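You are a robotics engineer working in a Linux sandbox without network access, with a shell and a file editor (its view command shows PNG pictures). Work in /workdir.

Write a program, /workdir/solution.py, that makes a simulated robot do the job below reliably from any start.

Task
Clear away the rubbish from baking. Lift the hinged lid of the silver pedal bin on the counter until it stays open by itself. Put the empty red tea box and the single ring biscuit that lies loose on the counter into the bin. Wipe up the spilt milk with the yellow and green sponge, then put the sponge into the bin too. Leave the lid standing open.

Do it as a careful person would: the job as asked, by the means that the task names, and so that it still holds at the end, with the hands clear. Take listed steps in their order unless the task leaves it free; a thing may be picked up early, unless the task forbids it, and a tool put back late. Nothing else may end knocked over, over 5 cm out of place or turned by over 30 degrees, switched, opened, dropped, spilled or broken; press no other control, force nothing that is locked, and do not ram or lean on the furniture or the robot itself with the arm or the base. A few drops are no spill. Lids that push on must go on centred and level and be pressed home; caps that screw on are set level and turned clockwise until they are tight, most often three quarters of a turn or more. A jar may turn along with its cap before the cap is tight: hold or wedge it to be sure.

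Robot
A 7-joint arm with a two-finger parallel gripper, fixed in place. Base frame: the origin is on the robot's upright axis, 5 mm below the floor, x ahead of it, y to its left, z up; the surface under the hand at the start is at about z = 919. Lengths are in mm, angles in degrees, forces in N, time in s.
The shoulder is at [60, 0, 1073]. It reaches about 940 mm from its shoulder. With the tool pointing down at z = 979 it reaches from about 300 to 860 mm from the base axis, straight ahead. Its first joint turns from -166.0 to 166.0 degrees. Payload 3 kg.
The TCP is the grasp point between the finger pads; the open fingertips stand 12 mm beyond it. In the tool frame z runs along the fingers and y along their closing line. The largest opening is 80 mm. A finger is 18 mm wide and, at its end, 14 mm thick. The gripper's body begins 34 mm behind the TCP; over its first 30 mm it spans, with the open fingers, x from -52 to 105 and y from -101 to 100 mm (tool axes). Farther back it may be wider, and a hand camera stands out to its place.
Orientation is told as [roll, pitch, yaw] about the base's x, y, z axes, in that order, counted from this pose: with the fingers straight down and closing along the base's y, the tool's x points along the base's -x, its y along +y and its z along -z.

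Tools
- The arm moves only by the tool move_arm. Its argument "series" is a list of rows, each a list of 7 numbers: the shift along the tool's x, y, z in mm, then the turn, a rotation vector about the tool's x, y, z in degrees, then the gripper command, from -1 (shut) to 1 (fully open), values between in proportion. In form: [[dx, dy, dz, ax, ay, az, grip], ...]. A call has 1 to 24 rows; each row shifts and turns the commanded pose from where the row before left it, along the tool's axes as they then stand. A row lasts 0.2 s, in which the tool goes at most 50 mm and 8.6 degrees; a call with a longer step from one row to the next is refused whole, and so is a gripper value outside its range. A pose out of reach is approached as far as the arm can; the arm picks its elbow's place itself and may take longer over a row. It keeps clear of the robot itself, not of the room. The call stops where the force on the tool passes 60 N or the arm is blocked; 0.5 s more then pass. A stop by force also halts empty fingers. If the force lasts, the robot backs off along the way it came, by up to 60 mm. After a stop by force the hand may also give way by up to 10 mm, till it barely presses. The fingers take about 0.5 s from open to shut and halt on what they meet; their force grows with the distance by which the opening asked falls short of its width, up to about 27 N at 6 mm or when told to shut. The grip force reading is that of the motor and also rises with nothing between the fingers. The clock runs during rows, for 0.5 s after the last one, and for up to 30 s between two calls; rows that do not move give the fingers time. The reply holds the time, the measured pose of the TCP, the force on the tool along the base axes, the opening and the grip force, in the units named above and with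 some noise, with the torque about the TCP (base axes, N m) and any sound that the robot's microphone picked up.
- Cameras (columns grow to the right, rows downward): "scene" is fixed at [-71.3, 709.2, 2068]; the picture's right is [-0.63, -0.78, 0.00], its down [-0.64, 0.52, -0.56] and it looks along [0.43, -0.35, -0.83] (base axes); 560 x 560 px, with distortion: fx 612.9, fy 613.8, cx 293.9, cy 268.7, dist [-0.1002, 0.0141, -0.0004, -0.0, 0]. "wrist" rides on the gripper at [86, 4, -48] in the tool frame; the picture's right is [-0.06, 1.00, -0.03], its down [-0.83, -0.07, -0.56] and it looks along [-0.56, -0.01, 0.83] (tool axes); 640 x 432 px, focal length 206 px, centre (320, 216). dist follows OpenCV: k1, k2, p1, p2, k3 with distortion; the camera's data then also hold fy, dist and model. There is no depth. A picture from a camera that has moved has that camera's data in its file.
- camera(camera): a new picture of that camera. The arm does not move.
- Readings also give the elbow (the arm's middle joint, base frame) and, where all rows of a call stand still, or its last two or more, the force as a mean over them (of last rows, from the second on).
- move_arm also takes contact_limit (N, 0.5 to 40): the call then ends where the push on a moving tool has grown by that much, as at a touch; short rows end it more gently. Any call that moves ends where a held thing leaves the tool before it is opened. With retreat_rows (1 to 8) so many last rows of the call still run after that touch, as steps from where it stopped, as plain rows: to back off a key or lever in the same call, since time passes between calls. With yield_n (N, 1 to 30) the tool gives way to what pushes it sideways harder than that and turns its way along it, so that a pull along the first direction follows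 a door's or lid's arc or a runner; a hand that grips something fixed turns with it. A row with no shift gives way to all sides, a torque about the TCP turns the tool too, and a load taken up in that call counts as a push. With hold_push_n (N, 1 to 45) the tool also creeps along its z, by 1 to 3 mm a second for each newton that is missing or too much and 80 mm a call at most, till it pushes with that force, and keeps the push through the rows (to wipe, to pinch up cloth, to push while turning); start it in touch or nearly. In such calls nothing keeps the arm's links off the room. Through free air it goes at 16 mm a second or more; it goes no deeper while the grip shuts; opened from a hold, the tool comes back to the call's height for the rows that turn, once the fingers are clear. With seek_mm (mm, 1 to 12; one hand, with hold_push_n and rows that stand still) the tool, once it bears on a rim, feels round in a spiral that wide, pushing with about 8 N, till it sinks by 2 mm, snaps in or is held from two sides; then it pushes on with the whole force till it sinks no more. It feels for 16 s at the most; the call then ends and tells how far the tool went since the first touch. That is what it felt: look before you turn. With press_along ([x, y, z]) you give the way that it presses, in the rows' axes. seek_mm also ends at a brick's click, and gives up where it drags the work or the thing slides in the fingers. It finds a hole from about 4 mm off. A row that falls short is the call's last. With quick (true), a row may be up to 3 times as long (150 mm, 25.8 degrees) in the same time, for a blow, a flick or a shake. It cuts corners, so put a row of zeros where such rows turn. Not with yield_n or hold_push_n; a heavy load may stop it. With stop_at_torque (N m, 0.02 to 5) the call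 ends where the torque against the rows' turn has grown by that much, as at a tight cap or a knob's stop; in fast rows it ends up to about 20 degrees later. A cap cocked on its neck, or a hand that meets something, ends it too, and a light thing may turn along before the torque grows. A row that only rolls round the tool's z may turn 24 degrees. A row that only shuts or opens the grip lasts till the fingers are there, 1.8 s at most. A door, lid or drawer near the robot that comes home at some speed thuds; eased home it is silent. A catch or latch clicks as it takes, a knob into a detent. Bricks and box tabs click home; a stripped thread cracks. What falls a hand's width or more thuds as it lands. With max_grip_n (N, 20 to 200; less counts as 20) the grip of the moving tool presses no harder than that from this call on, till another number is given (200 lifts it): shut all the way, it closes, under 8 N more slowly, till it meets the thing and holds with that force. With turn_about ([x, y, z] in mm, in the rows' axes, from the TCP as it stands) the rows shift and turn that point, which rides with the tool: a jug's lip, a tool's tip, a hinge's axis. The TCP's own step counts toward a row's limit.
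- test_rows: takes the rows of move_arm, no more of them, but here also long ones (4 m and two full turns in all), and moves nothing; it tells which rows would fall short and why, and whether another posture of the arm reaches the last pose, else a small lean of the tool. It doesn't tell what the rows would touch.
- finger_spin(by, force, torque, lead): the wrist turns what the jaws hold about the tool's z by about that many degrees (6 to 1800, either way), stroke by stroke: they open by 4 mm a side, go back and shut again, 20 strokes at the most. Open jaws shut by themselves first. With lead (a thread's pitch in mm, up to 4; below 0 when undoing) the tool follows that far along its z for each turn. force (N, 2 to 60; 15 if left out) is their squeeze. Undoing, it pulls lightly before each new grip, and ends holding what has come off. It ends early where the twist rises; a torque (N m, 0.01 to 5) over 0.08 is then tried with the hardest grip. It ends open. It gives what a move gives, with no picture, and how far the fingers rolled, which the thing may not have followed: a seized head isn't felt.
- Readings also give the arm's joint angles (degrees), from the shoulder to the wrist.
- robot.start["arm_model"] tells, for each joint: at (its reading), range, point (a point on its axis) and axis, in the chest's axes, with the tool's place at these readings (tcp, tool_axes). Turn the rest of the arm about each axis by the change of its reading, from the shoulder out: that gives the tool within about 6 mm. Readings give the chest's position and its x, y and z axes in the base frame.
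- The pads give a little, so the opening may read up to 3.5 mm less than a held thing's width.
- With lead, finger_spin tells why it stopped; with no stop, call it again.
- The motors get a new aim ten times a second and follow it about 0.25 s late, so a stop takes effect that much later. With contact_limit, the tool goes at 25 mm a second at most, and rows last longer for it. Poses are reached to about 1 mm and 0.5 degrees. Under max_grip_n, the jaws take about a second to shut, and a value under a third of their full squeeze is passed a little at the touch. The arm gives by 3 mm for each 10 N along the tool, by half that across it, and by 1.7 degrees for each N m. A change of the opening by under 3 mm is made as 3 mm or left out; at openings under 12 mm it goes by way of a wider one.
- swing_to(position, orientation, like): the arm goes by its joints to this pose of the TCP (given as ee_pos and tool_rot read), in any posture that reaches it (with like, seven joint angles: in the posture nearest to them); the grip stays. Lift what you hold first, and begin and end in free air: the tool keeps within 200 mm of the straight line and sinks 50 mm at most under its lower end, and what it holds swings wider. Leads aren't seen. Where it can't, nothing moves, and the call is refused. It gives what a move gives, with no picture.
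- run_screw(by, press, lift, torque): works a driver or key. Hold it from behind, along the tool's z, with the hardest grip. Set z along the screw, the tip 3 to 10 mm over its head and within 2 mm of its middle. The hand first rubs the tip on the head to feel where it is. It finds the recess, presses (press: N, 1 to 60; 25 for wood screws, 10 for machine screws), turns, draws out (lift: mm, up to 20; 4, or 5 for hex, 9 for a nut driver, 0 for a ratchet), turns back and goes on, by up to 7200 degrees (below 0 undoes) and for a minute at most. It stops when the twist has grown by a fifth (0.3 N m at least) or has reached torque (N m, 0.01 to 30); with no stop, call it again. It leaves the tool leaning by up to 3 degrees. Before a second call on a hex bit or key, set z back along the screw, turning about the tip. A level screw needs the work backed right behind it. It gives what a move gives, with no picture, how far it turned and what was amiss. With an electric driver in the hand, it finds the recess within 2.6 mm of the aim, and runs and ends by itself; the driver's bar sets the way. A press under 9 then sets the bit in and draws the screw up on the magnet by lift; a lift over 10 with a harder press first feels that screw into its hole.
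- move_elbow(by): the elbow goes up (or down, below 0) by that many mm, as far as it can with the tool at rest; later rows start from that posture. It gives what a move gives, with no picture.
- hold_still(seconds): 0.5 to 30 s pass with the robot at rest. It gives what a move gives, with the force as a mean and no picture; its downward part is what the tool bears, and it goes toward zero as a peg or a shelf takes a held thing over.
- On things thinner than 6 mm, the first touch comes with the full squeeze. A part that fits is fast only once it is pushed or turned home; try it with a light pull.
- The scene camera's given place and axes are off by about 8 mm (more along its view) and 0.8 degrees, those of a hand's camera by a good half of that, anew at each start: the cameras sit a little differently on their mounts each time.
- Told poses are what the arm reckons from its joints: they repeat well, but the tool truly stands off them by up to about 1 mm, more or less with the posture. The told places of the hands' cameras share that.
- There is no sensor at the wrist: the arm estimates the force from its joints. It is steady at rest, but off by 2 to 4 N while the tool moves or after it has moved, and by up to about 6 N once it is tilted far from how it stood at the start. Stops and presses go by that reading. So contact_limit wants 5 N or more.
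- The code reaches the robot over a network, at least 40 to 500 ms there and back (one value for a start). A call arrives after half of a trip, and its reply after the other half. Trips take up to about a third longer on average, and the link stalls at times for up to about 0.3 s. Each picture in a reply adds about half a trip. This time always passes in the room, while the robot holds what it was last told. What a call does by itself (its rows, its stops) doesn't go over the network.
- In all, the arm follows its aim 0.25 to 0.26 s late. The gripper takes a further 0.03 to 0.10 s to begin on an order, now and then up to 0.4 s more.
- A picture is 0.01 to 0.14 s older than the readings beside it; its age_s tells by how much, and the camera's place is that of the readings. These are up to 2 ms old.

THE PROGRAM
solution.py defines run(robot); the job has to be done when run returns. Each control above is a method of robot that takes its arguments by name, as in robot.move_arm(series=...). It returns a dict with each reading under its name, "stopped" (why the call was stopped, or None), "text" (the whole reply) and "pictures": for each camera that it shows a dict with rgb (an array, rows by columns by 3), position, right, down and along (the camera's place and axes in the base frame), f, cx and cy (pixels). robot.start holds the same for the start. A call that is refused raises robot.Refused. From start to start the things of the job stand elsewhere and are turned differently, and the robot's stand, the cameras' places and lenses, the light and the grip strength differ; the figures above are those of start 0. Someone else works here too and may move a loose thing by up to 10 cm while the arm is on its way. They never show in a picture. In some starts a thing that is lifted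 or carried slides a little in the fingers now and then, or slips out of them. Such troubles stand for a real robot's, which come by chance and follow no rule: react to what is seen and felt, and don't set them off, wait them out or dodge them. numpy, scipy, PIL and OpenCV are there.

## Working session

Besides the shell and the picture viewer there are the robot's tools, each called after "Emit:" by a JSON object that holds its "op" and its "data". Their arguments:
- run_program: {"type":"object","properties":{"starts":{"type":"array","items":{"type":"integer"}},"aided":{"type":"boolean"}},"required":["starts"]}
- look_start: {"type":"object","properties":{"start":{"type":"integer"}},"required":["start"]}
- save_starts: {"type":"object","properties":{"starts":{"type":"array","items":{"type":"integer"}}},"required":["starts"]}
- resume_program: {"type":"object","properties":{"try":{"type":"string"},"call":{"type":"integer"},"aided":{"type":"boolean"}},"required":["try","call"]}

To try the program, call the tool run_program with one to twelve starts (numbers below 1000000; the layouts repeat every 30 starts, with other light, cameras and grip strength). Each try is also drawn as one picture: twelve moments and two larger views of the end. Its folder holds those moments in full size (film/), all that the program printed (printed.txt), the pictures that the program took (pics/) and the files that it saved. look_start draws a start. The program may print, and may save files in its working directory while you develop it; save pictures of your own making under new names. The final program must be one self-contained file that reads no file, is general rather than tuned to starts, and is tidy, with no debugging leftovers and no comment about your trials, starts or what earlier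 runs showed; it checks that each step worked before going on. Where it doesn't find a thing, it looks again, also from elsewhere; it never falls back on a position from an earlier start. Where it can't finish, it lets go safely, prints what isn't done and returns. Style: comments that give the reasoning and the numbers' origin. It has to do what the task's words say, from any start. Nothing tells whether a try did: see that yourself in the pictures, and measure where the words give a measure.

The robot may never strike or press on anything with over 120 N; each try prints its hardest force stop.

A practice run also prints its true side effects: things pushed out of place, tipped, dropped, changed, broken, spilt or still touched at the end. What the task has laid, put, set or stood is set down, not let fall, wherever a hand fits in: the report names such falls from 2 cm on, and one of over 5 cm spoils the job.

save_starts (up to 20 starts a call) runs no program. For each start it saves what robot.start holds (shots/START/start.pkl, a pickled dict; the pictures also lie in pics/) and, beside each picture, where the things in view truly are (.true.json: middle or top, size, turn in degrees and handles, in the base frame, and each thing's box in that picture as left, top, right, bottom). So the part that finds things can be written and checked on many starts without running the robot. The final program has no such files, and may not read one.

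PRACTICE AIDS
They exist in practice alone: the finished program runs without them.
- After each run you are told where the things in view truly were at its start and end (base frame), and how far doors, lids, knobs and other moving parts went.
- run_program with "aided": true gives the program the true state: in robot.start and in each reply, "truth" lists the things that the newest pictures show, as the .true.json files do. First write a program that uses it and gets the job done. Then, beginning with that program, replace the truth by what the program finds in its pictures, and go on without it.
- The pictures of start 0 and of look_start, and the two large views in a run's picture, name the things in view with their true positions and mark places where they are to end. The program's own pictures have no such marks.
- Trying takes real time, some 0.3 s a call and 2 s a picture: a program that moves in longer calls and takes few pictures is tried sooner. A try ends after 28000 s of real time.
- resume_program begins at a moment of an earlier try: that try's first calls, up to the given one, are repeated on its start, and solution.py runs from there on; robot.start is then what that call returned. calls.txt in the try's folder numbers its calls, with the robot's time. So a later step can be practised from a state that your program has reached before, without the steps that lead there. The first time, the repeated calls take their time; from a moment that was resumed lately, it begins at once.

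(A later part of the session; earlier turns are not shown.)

```bash
cd /workdir && sed -n 340,660p src/70_job.py; cat src/95_debug.py
```

```text
        load, self.pilot.load = self.pilot.load, None
        if load is not None:
            self.room.things[load.name] = load.seen_from(self.arm.pose)
        self.arm.jaws(OPEN)

    def lose(self):
        """Note where the load slipped out, and open the jaws."""
        load, self.pilot.load = self.pilot.load, None
        self.lost[load.name] = load.seen_from(self.arm.pose).centre
        self.arm.jaws(OPEN)

    def set_down(self, down):
        """Lower the load until the counter is felt, let go and back away."""
        if self.arm.follow([raised(down, 6)], step=5, contact_limit=6):
            self.arm.follow([raised(down, -8)], step=1.5, contact_limit=5)
        DEBUG('down', self.arm.place - down[0])
        DEBUG_LOOK(self.pilot)
        self.let_go()
        self.arm.move([backed_off(self.arm.pose, STAND_OFF)], step=20)

    def roll_over(self, box):
        """Roll the box from its side, where it is too wide for the jaws, onto its base: the shut
        fingers lift its upper flap on an arc about the base's edge. False if they have no room."""
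        pilot, arm, mouth = self.pilot, self.arm, box.axes[:, 2]
        _, width, height = box.size
        edge = box.centre - height / 2 * mouth - width / 2 * UP
        hook = (height - 18) * mouth + (width - 5) * UP
        # Its middle passes over the edge after about 50 degrees.
        arc = edge + turn(np.cross(mouth, UP), np.linspace(-15, 58, 10)) @ hook
        options = []
        for lean, askew, roll in itertools.product((60, 48, 36), range(-50, 51, 25), range(0, 360, 45)):
            toward = bearing(-mouth) + askew
            axes = attitude(toward + roll, lean, toward)
            way = [(point - fingertip(axes, UP), axes) for point in (arc[0] + 35 * mouth, *arc)]
            options.append((2 * (60 - lean) + abs(askew) + 10 * (roll % 180 > 0), [*way, backed_off(way[-1], 60)]))
        costs, ways = zip(*options)
        costs = (costs + tightness(pilot.least_clearance(ways, opening=0, touching=[BOX]), 2, 12)
                 + tightness(pilot.least_clearance(ways, opening=0, without=[BOX]), 8, 30)
                 + pilot.effort([way[0] for way in ways]))
        DEBUG('roll', costs.min(), lean_of(ways[np.argmin(costs)][:1]))
        if np.isinf(costs.min()):
            return False
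        before, *arc, _ = ways[np.argmin(costs)]
        arm.jaws(0)
        pilot.travel(before)
        arm.follow(arc, step=5, contact_limit=8)
        arm.move([backed_off(arm.pose, 60)], step=8)
        arm.jaws(OPEN)
        return True

    def drag(self, thing):
        """Draw a thing that the hand has no room to take toward the free counter,
        with a fingertip pressed on its top, or hooked into it if it is the open box."""
        pilot, arm, room, name = self.pilot, self.arm, self.room, thing.name
        shifts = np.vstack([length * heading(np.arange(0.0, 360, 15)) for length in (80, 130)])
        swept = thing.balls()[:, :3] + shifts[:, None, None] * np.linspace(0, 1, 9)[:, None, None]
        gaps = room.distance(swept, ["counter", name]).min(axis=2)
        ends = (thing.centre + shifts) * FLAT + self.mount.counter * UP
        merits = (np.minimum(self.room_round(ends, name), 130) - self.unhandiness(ends)
                  - 20 * np.maximum(np.minimum(gaps[:, 0], 10) - gaps.min(axis=1), 0))
        hooked = name == BOX and thing.axes[2, 2] > 0.9
        options = []
        for (yaw, lean, toward), finger in itertools.product(
                lattice(range(0, 360, 15), (6, 12, 20, 30), range(0, 360, 30)), (0,) if hooked else (0, -1, 1)):
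            axes = attitude(yaw, lean, toward)
            options.append((lean, finger, (thing.top - 22 * hooked * UP - fingertip(axes, -UP, finger), axes)))
        leans, fingers, presses = zip(*options)
        costs = leans + pilot.effort(presses) + tightness(pilot.clearance(presses, OPEN, touching=[name]), 0, 4)
        for shift in shifts[np.argsort(-merits)[:5]]:
            spare = pilot.least_clearance([[raised((place, axes), 45), (place, axes), (place + shift / 2, axes), (place + shift, axes)]
                                           for place, axes in presses], opening=OPEN, without=[name, "counter"])
            best = np.argmin(costs + tightness(spare, 7, 35))
            DEBUG('drag', shift, spare[best], costs[best], leans[best], fingers[best])
            if spare[best] > 7 and np.isfinite(costs[best]):
                break
        else:
            raise Trouble("there is no room for the hand to take it")
        arm.jaws(OPEN if fingers[best] else 0)
        pilot.travel(raised(presses[best], 45))
        arm.follow([raised(presses[best], 8)], step=5, contact_limit=6)
        arm.follow([raised(presses[best], 0 if hooked else -10)], step=1.5, contact_limit=5)
        DEBUG('pressed', arm.place - presses[best][0], arm.reply['wrist_force'])
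        arm.follow([(arm.place + shift, arm.axes)], step=5, contact_limit=20)
        DEBUG('dragged', arm.place - presses[best][0], arm.reply['wrist_force'])
        arm.move([raised(arm.pose, 50)], step=15)
        arm.jaws(OPEN)

    def take(self, name):
        """Get a thing into its final grip; False if it turns out to be in the bin."""
        if self.pilot.load is not None:
            return True
        for _ in range(10):
            views = self.find(name)
            if views is None:
                return False
            thing = self.room.things[name]
            plan = self.plan_grip(thing)
            if plan is None:
                if not (name == BOX and thing.upright == 1 and self.roll_over(thing)):
                    self.drag(thing)
                continue
            aim, way = plan
            grip = self.approach(name, views, aim, final=way is None)
            if grip is None:
                continue
            self.pick_up(name, grip)
            if way is None:
                self.arm.move([raised(grip, 40)], step=15)
                return True
            # The way is moved along with the grip, which the last look has set right by a few mm.
            twist = turn(UP, bearing(grip[1][:, 1]) - bearing(aim[1][:, 1]))
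            *way, down = [(place + grip[0] - aim[0], twist @ axes) for place, axes in way]
            self.arm.move(way, step=20)
            self.set_down(down)
        raise Hopeless("it does not come to lie so that it can be taken")

    # ---- into the bin

    def landing(self):
        """Where the next thing is to lie: on the highest of what is in the bin."""
        tops = [platform(thing) for name, thing in self.room.things.items() if name in self.binned]
        return max(tops + [self.room.bin.foot + BIN_FLOOR * UP], key=lambda top: top[2])

    def release_pose(self):
        """The pose in the bin that brings the load closest over its landing."""
        pilot, load, bin_, landing = self.pilot, self.pilot.load, self.room.bin, self.landing()
        azimuth = bearing(bin_.foot - self.shoulder)

        def poses(rows):
            tilts = Rotation.from_rotvec(np.c_[rows[:, 4:], 0 * rows[:, 0]], degrees=True).as_matrix()
            return list(zip(rows[:, :3], tilts @ turn(UP, rows[:, 3]) @ DOWN))

        def score(rows):
            places, axes = stacked(poses(rows))
            middles = places + axes @ load.centre
            gap = middles[:, 2] - load.height / 2 - landing[2] - 2
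            spare = pilot.clearance(poses(rows), opening=OPEN, touching=self.binned)
            return -(gap ** 2 / np.where(gap > 0, 20, 0.5) + (flat_distance(middles, landing) / 2) ** 2
                     + np.sum((rows[:, 4:] / 1.5) ** 2, axis=1) + 30 * np.maximum(5 - spare, 0)
                     + ((rows[:, 3] - azimuth - 30) / 50) ** 2)
        # A box that is let go aslant would topple.
        tilt = 0 if load.name == BOX else 3
        row, _ = max((climb(score, [*(bin_.foot + 12 * heading(yaw) + 220 * UP), yaw, 0, 0],
                            [4, 4, 6, 10, tilt, tilt], 4) for yaw in azimuth + np.arange(-90, 181, 45)),
                     key=lambda fit: fit[1])
        DEBUG('release', row - [*bin_.foot, azimuth, 0, 0], 'landing', landing - bin_.foot, _)
        return poses(row[None])[0]

    def way_in(self, release):
        """Stations from beside the bin, over its rim, to just inside its mouth.

        That high up the arm is too short to hold the hand upright: it comes in
        with the fingers leaning outward and rights them as it sinks.
        """
        bin_, (place, axes) = self.room.bin, release
        azimuth = bearing(bin_.foot - self.shoulder)
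        over = place * FLAT + (bin_.foot[2] + BIN_RIM) * UP
        hang = self.pilot.load.centre[2] + self.pilot.load.height / 2
        options = []
        for lean, extra, short, last_lean, aside in itertools.product(
                (0, 15, 30, 37, 45, 60), (25, 50), (0, 0.6), (0, 10, 20), (-45, 0)):
            cos, sin, _ = heading(float(lean))
            leans = turn(heading(azimuth - 90), np.minimum(lean, [lean, last_lean, last_lean / 4])) @ axes
            high = over + (hang * cos + 30 * sin + extra) * UP - short * hang * sin * heading(azimuth)
            stations = [(high - 190 * heading(azimuth - aside), leans[0]), (high, leans[0]),
                        (over + 30 * UP, leans[1]), (over - 45 * UP, leans[2])]
            options.append((lean / 5 + extra / 10 + last_lean / 5 + aside / 10, stations))
        costs, ways = zip(*options)
        outer = self.pilot.least_clearance([way[:1] + straight(way[0], way[1:3], 20) for way in ways])
        inner = self.pilot.least_clearance([straight(way[2], way[3:], 15) for way in ways], touching=self.binned)
        costs = costs + tightness(outer, 8, 25) + tightness(inner, 2, 6)
        if np.isinf(costs.min()):
            raise Trouble("no way into the bin is in reach")
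        DEBUG('way in', costs.min(), outer[np.argmin(costs)], inner[np.argmin(costs)], lean_of(ways[np.argmin(costs)]))
        return ways[np.argmin(costs)]

    def put_in_bin(self):
        """Lower the load into the bin, let go, and see where it has come to lie."""
        pilot, arm, name = self.pilot, self.arm, self.pilot.load.name
        for _ in range(3):
            release = self.release_pose()
            beside, high, mouth, inside = self.way_in(release)
            pilot.travel(beside)
            # Past the load only a part of the bin shows, which places it to about 8 mm.
            if not self.bin_has_moved(pilot.look(), 15):
                break
        else:
            raise Trouble("the bin is seen somewhere else each time")
        way_out, views = [beside], []
        try:
            for station in (high, mouth):
                arm.move([station], step=22)
                way_out.append(station)
            DEBUG_LOOK(pilot)
            if arm.follow([inside], step=5, contact_limit=6):
                way_out.append(inside)
                arm.follow([release], step=5, contact_limit=6)
            if arm.place[2] > release[0][2] + 25:
                raise Trouble("the hand met something on its way into the bin")
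            DEBUG_LOOK(pilot)
            self.let_go()
            self.binned.add(name)
            way_out.append(raised(arm.pose, 40))
        except Slipped:
            self.lose()
            raise
        finally:
            for station in reversed(way_out):
                arm.move([station], step=18)
                if station is inside or station is mouth:
                    views.append(pilot.look())
        # Let go so far below the rim, it is in the bin even if it has rolled out of sight.
        if not self.find_in_bin(name, views):
            del self.room.things[name]

    def throw_away(self, name):
        if name not in self.binned and self.take(name):
            self.put_in_bin()

    # ---- the milk

    def strokes(self, wet):
        """Poses to and fro over the wet places, along the sponge's length, in lanes half its width apart."""
        load = self.pilot.load
        level = self.mount.counter + load.centre[2] + load.height / 2
        options = []
        for yaw, beyond in itertools.product(range(0, 360, 15), (20, 5, -10, -25)):
            along, across, _ = (wet @ turn(UP, yaw)).T
            ends = (along.min() + along.max()) / 2 + np.array([-1, 1]) * max(np.ptp(along) / 2 + beyond, 25)
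            spread = max(np.ptp(across) - 24, 0)
            lanes = (across.min() + across.max()) / 2 + np.linspace(-0.5, 0.5, int(spread / 30) + 2) * spread
            way = [(turn(UP, yaw) @ [end, lane, level], attitude(yaw))
                   for number, lane in enumerate(lanes) for end in ends[::(-1) ** number]]
            # Beyond the counter's edge the pressing hand would sink, and then strike the edge.
            overhang = max(30 - self.room.counter.inside(stacked(way)[0]).min(), 0)
            options.append((4 * len(lanes) - beyond + 5 * overhang, way))
        costs, ways = zip(*options)
        spare = self.pilot.least_clearance([straight(raised(way[0], 60), way + [raised(way[-1], 40)], 30)
                                            for way in ways], without=["counter"])
        costs = costs + tightness(spare, 8, 30) + self.pilot.effort([way[0] for way in ways])
        if np.isinf(costs.min()):
            raise Trouble("there is no room for the hand over the milk")
        DEBUG('strokes', costs.min(), spare[np.argmin(costs)], len(ways[np.argmin(costs)]), self.room.counter.inside(stacked(ways[np.argmin(costs)])[0]).min())
        return ways[np.argmin(costs)]

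    def wipe(self):
        pilot, arm = self.pilot, self.arm
        if self.milk is None:
            self.milk = find_milk([self.of_counter(view) for view in self.sweep()], self.room, self.shoulder)
        if self.milk is None:
            raise Trouble("no milk is seen")
        if not self.take(SPONGE):
            raise Trouble("the sponge has fallen into the bin")
        wet = self.milk
        for _ in range(3):
            first, *rest = self.strokes(wet)
            pilot.travel(raised(first, 40))
            arm.follow([raised(first, -3)], step=3, contact_limit=5)
            DEBUG('touch', arm.place - first[0], arm.reply['wrist_force'])
            wiped = arm.follow(rest, step=12, hold_push_n=5)
            DEBUG('wiped', arm.place - rest[-1][0], arm.reply['wrist_force'], arm.width)
            arm.move([raised(arm.pose, 40)], step=15)
            if wiped:
                # From far apart, so that the lamps' glare lies elsewhere in each view.
                wet = find_traces([self.of_counter(pilot.look_at(self.milk.mean(axis=0), yaw, slant, 270))
                                   for yaw, slant in ((60, 33), (0, -15), (-60, 33))], self.milk)
                if wet is None:
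                    return
        raise Hopeless("some milk is still seen after three passes")

    # ---- after trouble

    def recover(self, trouble):
        """Leave the hand empty, open and clear; what it still holds goes back where it was taken."""
        pilot, arm = self.pilot, self.arm
        if pilot.load is not None and not isinstance(trouble, Slipped):
            try:
                pilot.travel(raised(self.taken_at, 35))
                return self.set_down(self.taken_at)
            except Trouble as more:
                print(f"  trouble: {more}")
        if pilot.load is not None:
            self.lose()
        arm.jaws(OPEN)
        if arm.place[2] < self.mount.counter + 160:
            ways = [straight(arm.pose, [away(arm.pose, STAND_OFF)], 25) for away in (raised, backed_off)]
            arm.follow(ways[np.argmax(pilot.least_clearance(ways, without=["counter"]))], step=25, contact_limit=10)

    def attempt(self, step, tries):
        """Run a step until it works; gives its last trouble if it never does."""
        for _ in range(tries):
            try:
                return step()
            except (Trouble, self.pilot.robot.Refused) as trouble:
                print(f"  trouble: {trouble}")
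                last = trouble
                self.recover(trouble)
                if isinstance(trouble, Hopeless):
                    break
        return last


def run(robot):
    job = Job(robot)
    # What the survey misses is looked for again when its turn comes.
    obstacle = job.attempt(job.survey, 2)
    if job.surveyed:
        obstacle = job.attempt(job.open_lid, 5)
    print(f"NOT DONE: open the lid: {obstacle}" if obstacle else "done: open the lid")
    for title, step in (("put the tea box into the bin", lambda: job.throw_away(BOX)),
                        ("put the biscuit into the bin", lambda: job.throw_away(BISCUIT)),
                        ("wipe up the milk", job.wipe),
                        ("put the sponge into the bin", lambda: job.throw_away(SPONGE)),
                        ("leave the lid standing open", job.open_lid)):
        trouble = "the bin is not open" if obstacle else job.attempt(step, 8)
        print(f"NOT DONE: {title}: {trouble}" if trouble else f"done: {title}")
        DEBUG('time', job.arm.reply['time'], time.process_time())


def run(robot, inner=run):
    import traceback
    try:
        inner(robot)
    except Exception as e:
        LOG(traceback.format_exc())
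        print('CRASH trouble ' + repr(e)[:100])
```

```bash
cd /workdir && cat src/45_things.py
```

```text
# ------------------------------------------------- finding rubbish and milk

def log_ratio(rgb, first, second):
    return np.log((rgb[..., first] + 5) / (rgb[..., second] + 5))


def redness(rgb):
    """The box's print is over twice as red as green or blue; red granite stays under that."""
    return np.clip((np.minimum(log_ratio(rgb, 0, 1), log_ratio(rgb, 0, 2)) - 0.6) / 0.25, 0, 1)


def greenness(rgb):
    """The scourer's green lies about 0.55 over its red and 0.4 over its blue (log)."""
    return np.clip((np.minimum(log_ratio(rgb, 1, 0), 1.5 * log_ratio(rgb, 1, 2)) - 0.15) / 0.15, 0, 1)


def greyness(rgb):
    """The box's labels and lining have no hue. In shadow they count less, being like the bin's inside."""
    hue = np.log((rgb.max(axis=-1) + 15) / (rgb.min(axis=-1) + 15))
    return np.clip((0.38 - hue) / 0.15, 0, 1) * np.clip((rgb.mean(axis=-1) - 45) / 25, 0.5, 1)


def yellowness(rgb):
    """The foam has as much green as red, unlike the stone, and little blue."""
    return np.clip(np.minimum(log_ratio(rgb, 1, 2) - 0.35, 0.2 - np.abs(log_ratio(rgb, 0, 1))) / 0.08, 0, 1)


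class Thing:
    """A piece of rubbish as found: its middle, its own axes and its size along them."""

    def __init__(self, name, centre, axes, size):
        self.name, self.centre, self.axes, self.size = name, centre, axes, size
        self.upright = int(np.argmax(np.abs(axes[2])))
        self.height = size[self.upright]
        self.top = centre + UP * self.height / 2

    def corners(self, margin=0.0):
        return self.centre + lattice(*[[-1, 1]] * 3) * (self.size / 2 + margin) @ self.axes.T

    def distance(self, points):
        return box_distance(self.size / 2, *np.moveaxis((points - self.centre) @ self.axes, -1, 0))

    def lies_as(self, other):
        """Whether it lies as the other does, within what two views of it may differ by."""
        return (other is not None and np.linalg.norm(self.centre - other.centre) < 11
                and np.abs(dot(self.axes.T, other.axes.T)).min() > np.cos(np.radians(7)))

    def balls(self):
        """Small balls all along its edges."""
        edge = lattice(np.linspace(-1, 1, 7), [-1, 1], [-1, 1])
        points = np.vstack([np.roll(edge, axis, axis=1) for axis in range(3)]) * (self.size / 2 - 3)
        return np.c_[self.centre + points @ self.axes.T, np.full(len(points), 5)]

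    def held_from(self, pose):
        """The thing in the frame of a tool at this pose."""
        place, axes = pose
        return Thing(self.name, (self.centre - place) @ axes, axes.T @ self.axes, self.size)

    def seen_from(self, pose):
        """The held thing in the room, with the tool at this pose."""
        place, axes = pose
        return Thing(self.name, place + axes @ self.centre, axes @ self.axes, self.size)


class Looks:
    """What a block looks like, as points on its faces and edges, in shares of its half sizes.

    profile gives a corner of each of its level sections, from the foot up. Faces
    whose middles lie within the heights band have its telling colour, which hue
    and the first rule rate; the second rule rates the rest, and the ends' label.
    """

    def __init__(self, size, profile, band, hue, rules, label=None):
        self.size, self.hue = np.array(size, float), np.array(hue, np.float32)
        self.rule, self.other_rule = rules
        rings = np.array(profile, float)[:, None] * [[1, 1, 1], [-1, 1, 1], [-1, -1, 1], [1, -1, 1]]
        faces = [rings[0, ::-1], rings[-1]] + [np.array([low[i - 1], low[i], high[i], high[i - 1]])
                                               for low, high in zip(rings, rings[1:]) for i in range(4)]
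        coloured = [band[0] < face[:, 2].mean() < band[1] for face in faces]
        u, v = lattice(*[np.arange(0.125, 1, 0.25)] * 2).T
        self.spots = np.vstack([np.c_[(1 - u) * (1 - v), u * (1 - v), u * v, (1 - u) * v] @ face for face in faces])
        self.areas = np.repeat([self._area(face) / len(u) for face in faces], len(u), axis=0)
        self.coloured = np.repeat(coloured, len(u))
        # For each edge, taken either way: normal and colour of what lies to its left.
        left = {edge: (unit(self._area(face)), tinted)
                for face, tinted in zip(faces, coloured) for edge in self._edges(face)}
        if label is not None:
            self.coloured &= (np.abs(self.spots[:, 0]) < 0.9) | (self.spots[:, 2] > np.max(label, axis=0)[2])
            for face in (np.array(label), np.array(label) * [-1, -1, 1]):
                for a, b in self._edges(face):
                    left[a, b], left[b, a] = ((unit(self._area(face)), tinted) for tinted in (False, True))
        marks = []
        for a, b in (edge for edge in left if edge[0] < edge[1]):
            run = np.subtract(b, a) * self.size / 2
            marks += [(point, unit(run), *left[a, b], *left[b, a])
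                      for point in np.linspace(a, b, int(np.linalg.norm(run) / 14) + 3)[1:-1]]
        self.marks, self.runs, *self.beside = map(np.array, zip(*marks))

    @staticmethod
    def _edges(face):
        return zip(map(tuple, np.roll(face, 1, axis=0)), map(tuple, face))

    def _area(self, face):
        """The face's area as a vector that points outward."""
        a, b, c, d = face * self.size / 2
        return np.cross(c - a, d - b) / 2


BOX, BISCUIT, SPONGE = "tea box", "biscuit", "sponge"
# Shapes as measured in close pictures. The box bulges a little and is open:
# its top third is flaps that lean inward. The sponge's top quarter is the scourer.
LOOKS = {
    BOX: Looks([140, 66, 78], [[0.98, 0.93, -1], [0.98, 0.95, 0.24], [0.915, 0.78, 1.02]], (-2, 0.9),
               [2, -1.3, -0.7], (redness, greyness),
               label=[[0.98, -0.84, -0.98], [0.98, 0.84, -0.98], [0.98, 0.84, 0.17], [0.98, -0.84, 0.17]]),
    SPONGE: Looks([91, 61, 32], [[1, 1, -1], [1, 1, 0.5], [1, 1, 1]], (0.5, 2), [-2, 2, 0], (greenness, yellowness)),
}
# As they lie at first, then as they may after a fall: on a side, upside down, on an end.
RESTS = [turn(axis, degrees).round() for axis, degrees in
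         ((UP, 0), ([1, 0, 0], 90), ([1, 0, 0], 180), ([0, 1, 0], -90))]


def block_frames(looks, rest, rows, base):
    """Middles, axes and half sizes for rows of (x, y, yaw, length, height)."""
    axes = Rotation.from_euler("z", rows[:, 2:3], degrees=True).as_matrix() @ rest
    half = rows[:, [3, 3, 4]] * looks.size / looks.size[[0, 0, 2]] / 2
    return np.c_[rows[:, :2], base + half @ np.abs(rest[2])][:, None], axes, half[:, None]


def colour_score(views, looks, centres, axes, half):
    """Area in the pictures that has the block's colour where these blocks would
    show it, less a share of what disagrees; in units of a block's largest face."""
    places = centres + (looks.spots * half) @ np.swapaxes(axes, 1, 2)
    total, sights = 0.0, 0.0
    for view in views:
        pixels = view.project(places)
        seen, tint = sample(view.open, pixels), sample(view.tint(looks.rule), pixels)
        other = sample(view.tint(looks.other_rule), pixels)
        shown = seen * np.maximum(dot(unit(view.place - places) @ axes, looks.areas), 0)
        total = total + np.sum(shown * np.where(looks.coloured, tint - 0.25, 0.5 * (other - 0.25 - tint)), axis=1)
        sights = sights + seen.mean(axis=1)
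    growth = np.prod(2 * half[:, 0] / looks.size, axis=1) ** (2 / 3)
    return growth * total / np.maximum(sights, min(len(views), 2)) / (looks.size.prod() / looks.size.min())


def edge_score(views, looks, centres, axes, half, sigma):
    """Mean clearness of the blocks' outlines, and of the borders in sight between their colours."""
    places = centres + (looks.marks * half) @ np.swapaxes(axes, 1, 2)
    directions = looks.runs @ np.swapaxes(axes, 1, 2)
    left_normals, left_coloured, right_normals, right_coloured = looks.beside
    parts = []
    for view in views:
        to_camera = (view.place - places) @ axes
        left, right = dot(to_camera, left_normals) > 0, dot(to_camera, right_normals) > 0
        side = (left & left_coloured).astype(np.float32) - (right & right_coloured)
        shows = (left ^ right) | (side != 0)
        clear, seen = view.edges(places, directions, sigma, side[..., None] * looks.hue)
        parts.append((clear * shows, seen * shows))
    return mean_clearness(parts, 30)


def colour_spots(views, looks, level):
    """Where the larger patches of the block's colour lie, taken to be at this level."""
    spots = []
    for view in views:
        mask = cv2.morphologyEx((view.tint(looks.rule) * view.open > 0.5).astype(np.uint8),
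                                cv2.MORPH_CLOSE, np.ones((5, 5)))
        _, _, stats, middles = cv2.connectedComponentsWithStats(mask)
        for area, middle in zip(stats[1:, cv2.CC_STAT_AREA], middles[1:]):
            place = view.onto(middle, level)
            depth = (place - view.place) @ view.axes[:, 2]
            if area > 12 and np.linalg.norm(place - view.place) < 1100:
                spots.append((area * (depth / view.focal) ** 2, place))
    kept = []
    for area, place in sorted(spots, key=lambda spot: -spot[0]):
        if area > 250 and all(flat_distance(place, other) > 60 for other in kept):
            kept.append(place)
    return kept


def find_block(views, name, near, within, base, size=None, last=None, same_side_up=False):
    """The box or the sponge resting on the level base, or None.

    Its colours give the rough place and the way it lies, its edges the rest.
    """
    looks = LOOKS[name]
    # Sizes vary by some percent; once seen, they are known to about one.
    usual, spread = (looks.size, 0.05) if size is None else (size, 0.008)
    sizes = usual[[0, 2]]
    fits = []
    for rest in RESTS:
        # From straight above, the open box shows no red: also start from where it
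        # was last. Either block looks the same after half a turn about its height.
        starts = [[*last.centre[:2], bearing(axes @ rest[0]), *sizes]
                  for axes in ((last.axes, last.axes * [-1, -1, 1]) if last else ()) if axes[2] @ rest[2] > 0.9][:1]
        if same_side_up and not starts:
            continue

        def by_colour(rows):
            return colour_score(views, looks, *block_frames(looks, rest, rows, base))

        def score(rows, sigma):
            oddness = np.sum(((rows[:, 3:] / sizes - 1) / spread) ** 2, axis=1)
            return (edge_score(views, looks, *block_frames(looks, rest, rows, base), sigma)
                    + 0.6 * by_colour(rows) - 0.003 * oddness - (flat_distance(rows, near) > within))
        spots = [spot for spot in colour_spots(views, looks, base + 0.7 * usual @ np.abs(rest[2]))
                 if flat_distance(spot, near) < within + 40][:3]
        if spots:
            around = lattice(*[range(-48, 49, 12)] * 2, range(0, 180 if rest[2, 2] else 360, 20), *sizes[:, None])
            rows = np.vstack([around + [*spot[:2], 0, 0, 0] for spot in spots])
            rows = rows[np.argsort(-by_colour(rows))[:150]]
            starts += list(rows[np.argsort(-score(rows, 3.0))[:3]])
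        for row in starts:
            row, _ = climb(lambda close: score(close, 2.0), row, [4, 4, 4, *sizes * spread / 2], 2)
            row, value = climb(lambda close: score(close, 1.0), row, [1, 1, 1, *sizes * spread / 4], 2)
            centres, axes, half = block_frames(looks, rest, row[None], base)
            thing = Thing(name, centres[0, 0], axes[0], 2 * half[0, 0])
            # Seen square on, one way to lie looks much like another: in doubt it has not moved.
            if by_colour(row[None])[0] > 0.05:
                fits.append((value + 0.08 * thing.lies_as(last), thing))
    value, thing = max(fits, key=lambda fit: fit[0], default=(0, None))
    DEBUG(name, value, np.array([max([0] + [f[0] for f in fits if f[1].upright == r]) for r in (2, 1, 0)]))
    return thing if value > 0.35 else None


def ring_colour_score(views, rows, base):
    """How much rows of (x, y, radius) look like an even tan ring that stands out
    from its surroundings on all sides and has a hole."""
    out = heading(np.arange(0.0, 360, 30))
    radius = rows[:, 2, None, None]
    feet = np.c_[rows[:, :2], np.full(len(rows), base)][:, None]
    places = np.concatenate([feet + radius * (0.66 * out + 0.45 * UP), feet + radius * (1.3 * out + 0.34 * UP),
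                             feet + radius * 0.4 * UP], axis=1)
    total, sights = 0.0, 0.0
    for view in views:
        pixels = view.project(places)
        steep = flat_distance(feet[:, 0], view.place) < 1.5 * (view.place[2] - base)
        seen = (sample(view.open, pixels).min(axis=1) > 0.9) & steep
        shade = np.log(view.colours(pixels) + 15)
        ring, around, hole = shade[:, :12], shade[:, 12:24], shade[:, 24]
        mean = ring.mean(axis=1)
        # Tan: red about 0.2 over green, green about 0.38 over blue (log).
        off_tan = np.hypot(1.5 * (mean[:, 0] - mean[:, 1] - 0.2), mean[:, 1] - mean[:, 2] - 0.38)
        # Paler than the stone, or, where glare whitens the stone, yellower.
        step = ring - around
        stands_out = np.sort(np.maximum(step.mean(axis=2), step[..., 0] - step[..., 2]), axis=1)[:, 2]
        hollow = np.abs(mean - hole).max(axis=1)
        value = (np.minimum(stands_out, 0.5) + 0.5 * np.minimum(hollow, 0.5)
                 - ring.std(axis=1).mean(axis=1) - 2 * np.maximum(off_tan - 0.15, 0))
        total, sights = total + seen * value, sights + seen
    return total / np.maximum(sights, min(len(views), 2))


def ring_edge_score(views, rows, base, sigma):
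    """Mean clearness of the ring's outline, which each ray grazes beside its core circle."""
    out = heading(np.arange(0.0, 360, 12))
    tangent, radius = np.cross(UP, out), rows[:, 2, None, None]
    core = np.c_[rows[:, :2], np.full(len(rows), base)][:, None] + radius * (0.66 * out + 0.34 * UP)
    return mean_clearness([view.edges(core + 0.34 * radius * unit(np.cross(tangent, view.place - core)),
                                      tangent, sigma) for view in views], 25)


def find_ring(views, near, within, base, allowed=None):
    """The ring biscuit lying flat on the level base, or None.
    It is a torus about 48 mm across and a third as thick."""
    rows = lattice(*[np.arange(-within, within + 1, 6)] * 2, [24]) + [*near[:2], 0]
    if allowed is not None:
        rows = rows[allowed(rows)]
    if not len(rows):
        return None
    values = ring_colour_score(views, rows, base)

    def score(close):
        return (ring_edge_score(views, close, base, 1.0) + ring_colour_score(views, close, base)
                - 0.01 * np.maximum(np.abs(close[:, 2] - 24) - 3, 0) ** 2)
    fits = []
    for _ in range(4):
        guess = rows[np.argmax(values)]
        values[flat_distance(rows, guess) < 30] = -1
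        fits.append(climb(score, guess, [2, 2, 1], 3))
    row, value = max(fits, key=lambda fit: fit[1])
    DEBUG('ring', row, np.array([f[1] for f in fits]))
    if value < 0.6:
        return None
    return Thing(BISCUIT, np.array([*row[:2], base + 0.34 * row[2]]), np.eye(3), row[2] * np.array([2, 2, 0.68]))


class Counter:
    """The worktop from above: where its grain shows bare, and its outline."""

    def __init__(self, views, centre, things=()):
        self.plan = plan = Plan(centre, 1000, 2.5)
        maps = [view.grain(plan) for view in views]
        # Only what lies in the counter's plane shows the same grain in two views.
        alike, sights = 0.0, 0.0
        for (a, seen_a), (b, seen_b) in itertools.combinations(maps, 2):
            both = seen_a & seen_b
            alike, sights = alike + a * b * both, sights + both
        level = blur(alike / np.maximum(sights, 2), 4) > 0.2
        # It is also bare under these things, and in the strip that they hide.
        for thing in things:
            level |= thing.distance(plan.places(thing.centre[2])) < 0.7 * thing.height
        labels, _ = ndimage.label(cv2.morphologyEx(level.astype(np.uint8), cv2.MORPH_OPEN, disc(14)))
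        self.bare = labels == 1 + np.argmax(np.bincount(labels.ravel(), minlength=2)[1:])
        top = np.zeros(labels.shape, np.uint8)
        cv2.fillConvexPoly(top, cv2.convexHull(cv2.findNonZero(self.bare.astype(np.uint8))), 1)
        self._inside = plan.cell * (cv2.distanceTransform(top, cv2.DIST_L2, 5)
                                    - cv2.distanceTransform(1 - top, cv2.DIST_L2, 5))
        self._bare_round = plan.cell * cv2.distanceTransform(self.bare.astype(np.uint8), cv2.DIST_L2, 5)
        self._bare_share = blur(self.bare, 40 / plan.cell)

    def bare_round(self, places):
        """How far the counter is bare on all sides."""
        return sample(self._bare_round, self.plan.cells(places))

    def amid_bare(self, places):
        return sample(self._bare_share, self.plan.cells(places)) > 0.15

    def inside(self, places):
        """Distance from the counter's edge; below 0 beyond it."""
        return sample(self._inside, self.plan.cells(places))


def disc(radius):
    return cv2.getStructuringElement(cv2.MORPH_ELLIPSE, (2 * radius + 1,) * 2)


def paleness(views, plan):
    """Blue over red (log) from above, and where it was seen: near 0 on milk, well
    below on the warm stone. Glare whitens the stone as well but moves with the
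    camera, so each spot takes its value from the views that see it least pale."""
    layers = []
    for view in views:
        rgb, seen = view.from_above(plan)
        layers.append(np.where(seen, log_ratio(blur(rgb, 0.7), 2, 0), np.inf))
    layers = np.sort(layers, axis=0)
    count = np.isfinite(layers).sum(axis=0)
    value = np.take_along_axis(layers, (count // 4)[None], axis=0)[0]
    return np.where(count > 0, value, -2).astype(np.float32), count


def find_milk(views, room, shoulder):
    """Places (1 per 2.5 mm cell) of the puddle: an even, pale patch in the counter's
    plane with stone all round it."""
    counter, plan = room.counter, room.counter.plan
    places = plan.places(views[0].mount.counter)
    pale, count = paleness(views, plan)
    stone = np.median(pale[counter.bare])
    usable = (count >= 2) & (counter.inside(places) > 0) & (flat_distance(places, shoulder) < 900)
    best, best_value = None, 0.0
    for share in (0.3, 0.45, 0.6):
        mask = cv2.morphologyEx(((pale > share * stone) & usable).astype(np.uint8), cv2.MORPH_OPEN, disc(2))
        number, labels, stats, _ = cv2.connectedComponentsWithStats(mask)
        for label in range(1, number):
            if not 1500 < stats[label, cv2.CC_STAT_AREA] * plan.cell ** 2 < 25000:
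                continue
            patch = (labels == label).astype(np.uint8)
            core = cv2.erode(patch, disc(2)) > 0
            shore = cv2.dilate(patch, disc(4)) > cv2.dilate(patch, disc(2))
            if (usable[shore].mean() < 0.7 or counter.amid_bare(places[shore]).mean() < 0.7
                    or np.median(room.distance(places[core], ["counter"])) < -20):
                continue
            value = (np.median(pale[core]) - np.percentile(pale[shore], 80) - 3 * pale[core].std()) / -stone
            if share == 0.45: DEBUG('milk', places[core].mean(axis=0), patch.sum() * 6.25, value, stone, np.median(pale[core]))
            if value > best_value:
                best, best_value = places[patch > 0], value
    return best if best_value > 0.2 else None


def find_traces(views, milk):
    """Places in and close round the puddle that every view still shows as pale as milk, or None."""
    plan = Plan(milk.mean(axis=0), 150, 2.5)
    places = plan.places(views[0].mount.counter)
    pale, count = paleness(views, plan)
    near = flat_distance(places[:, :, None], milk[::3]).min(axis=2) < 20
    if np.mean(count[near] > 0) < 0.8:
        return milk
    stone = np.median(pale[count > 0])
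    left = cv2.morphologyEx(((pale > 0.35 * stone) & near).astype(np.uint8), cv2.MORPH_OPEN, np.ones((2, 2))) > 0
    DEBUG('traces', left.sum() * 6.25, stone, (count[near] > 0).mean(), (count[near] > 1).mean())
    return places[left] if left.sum() * plan.cell ** 2 > 60 else None
```

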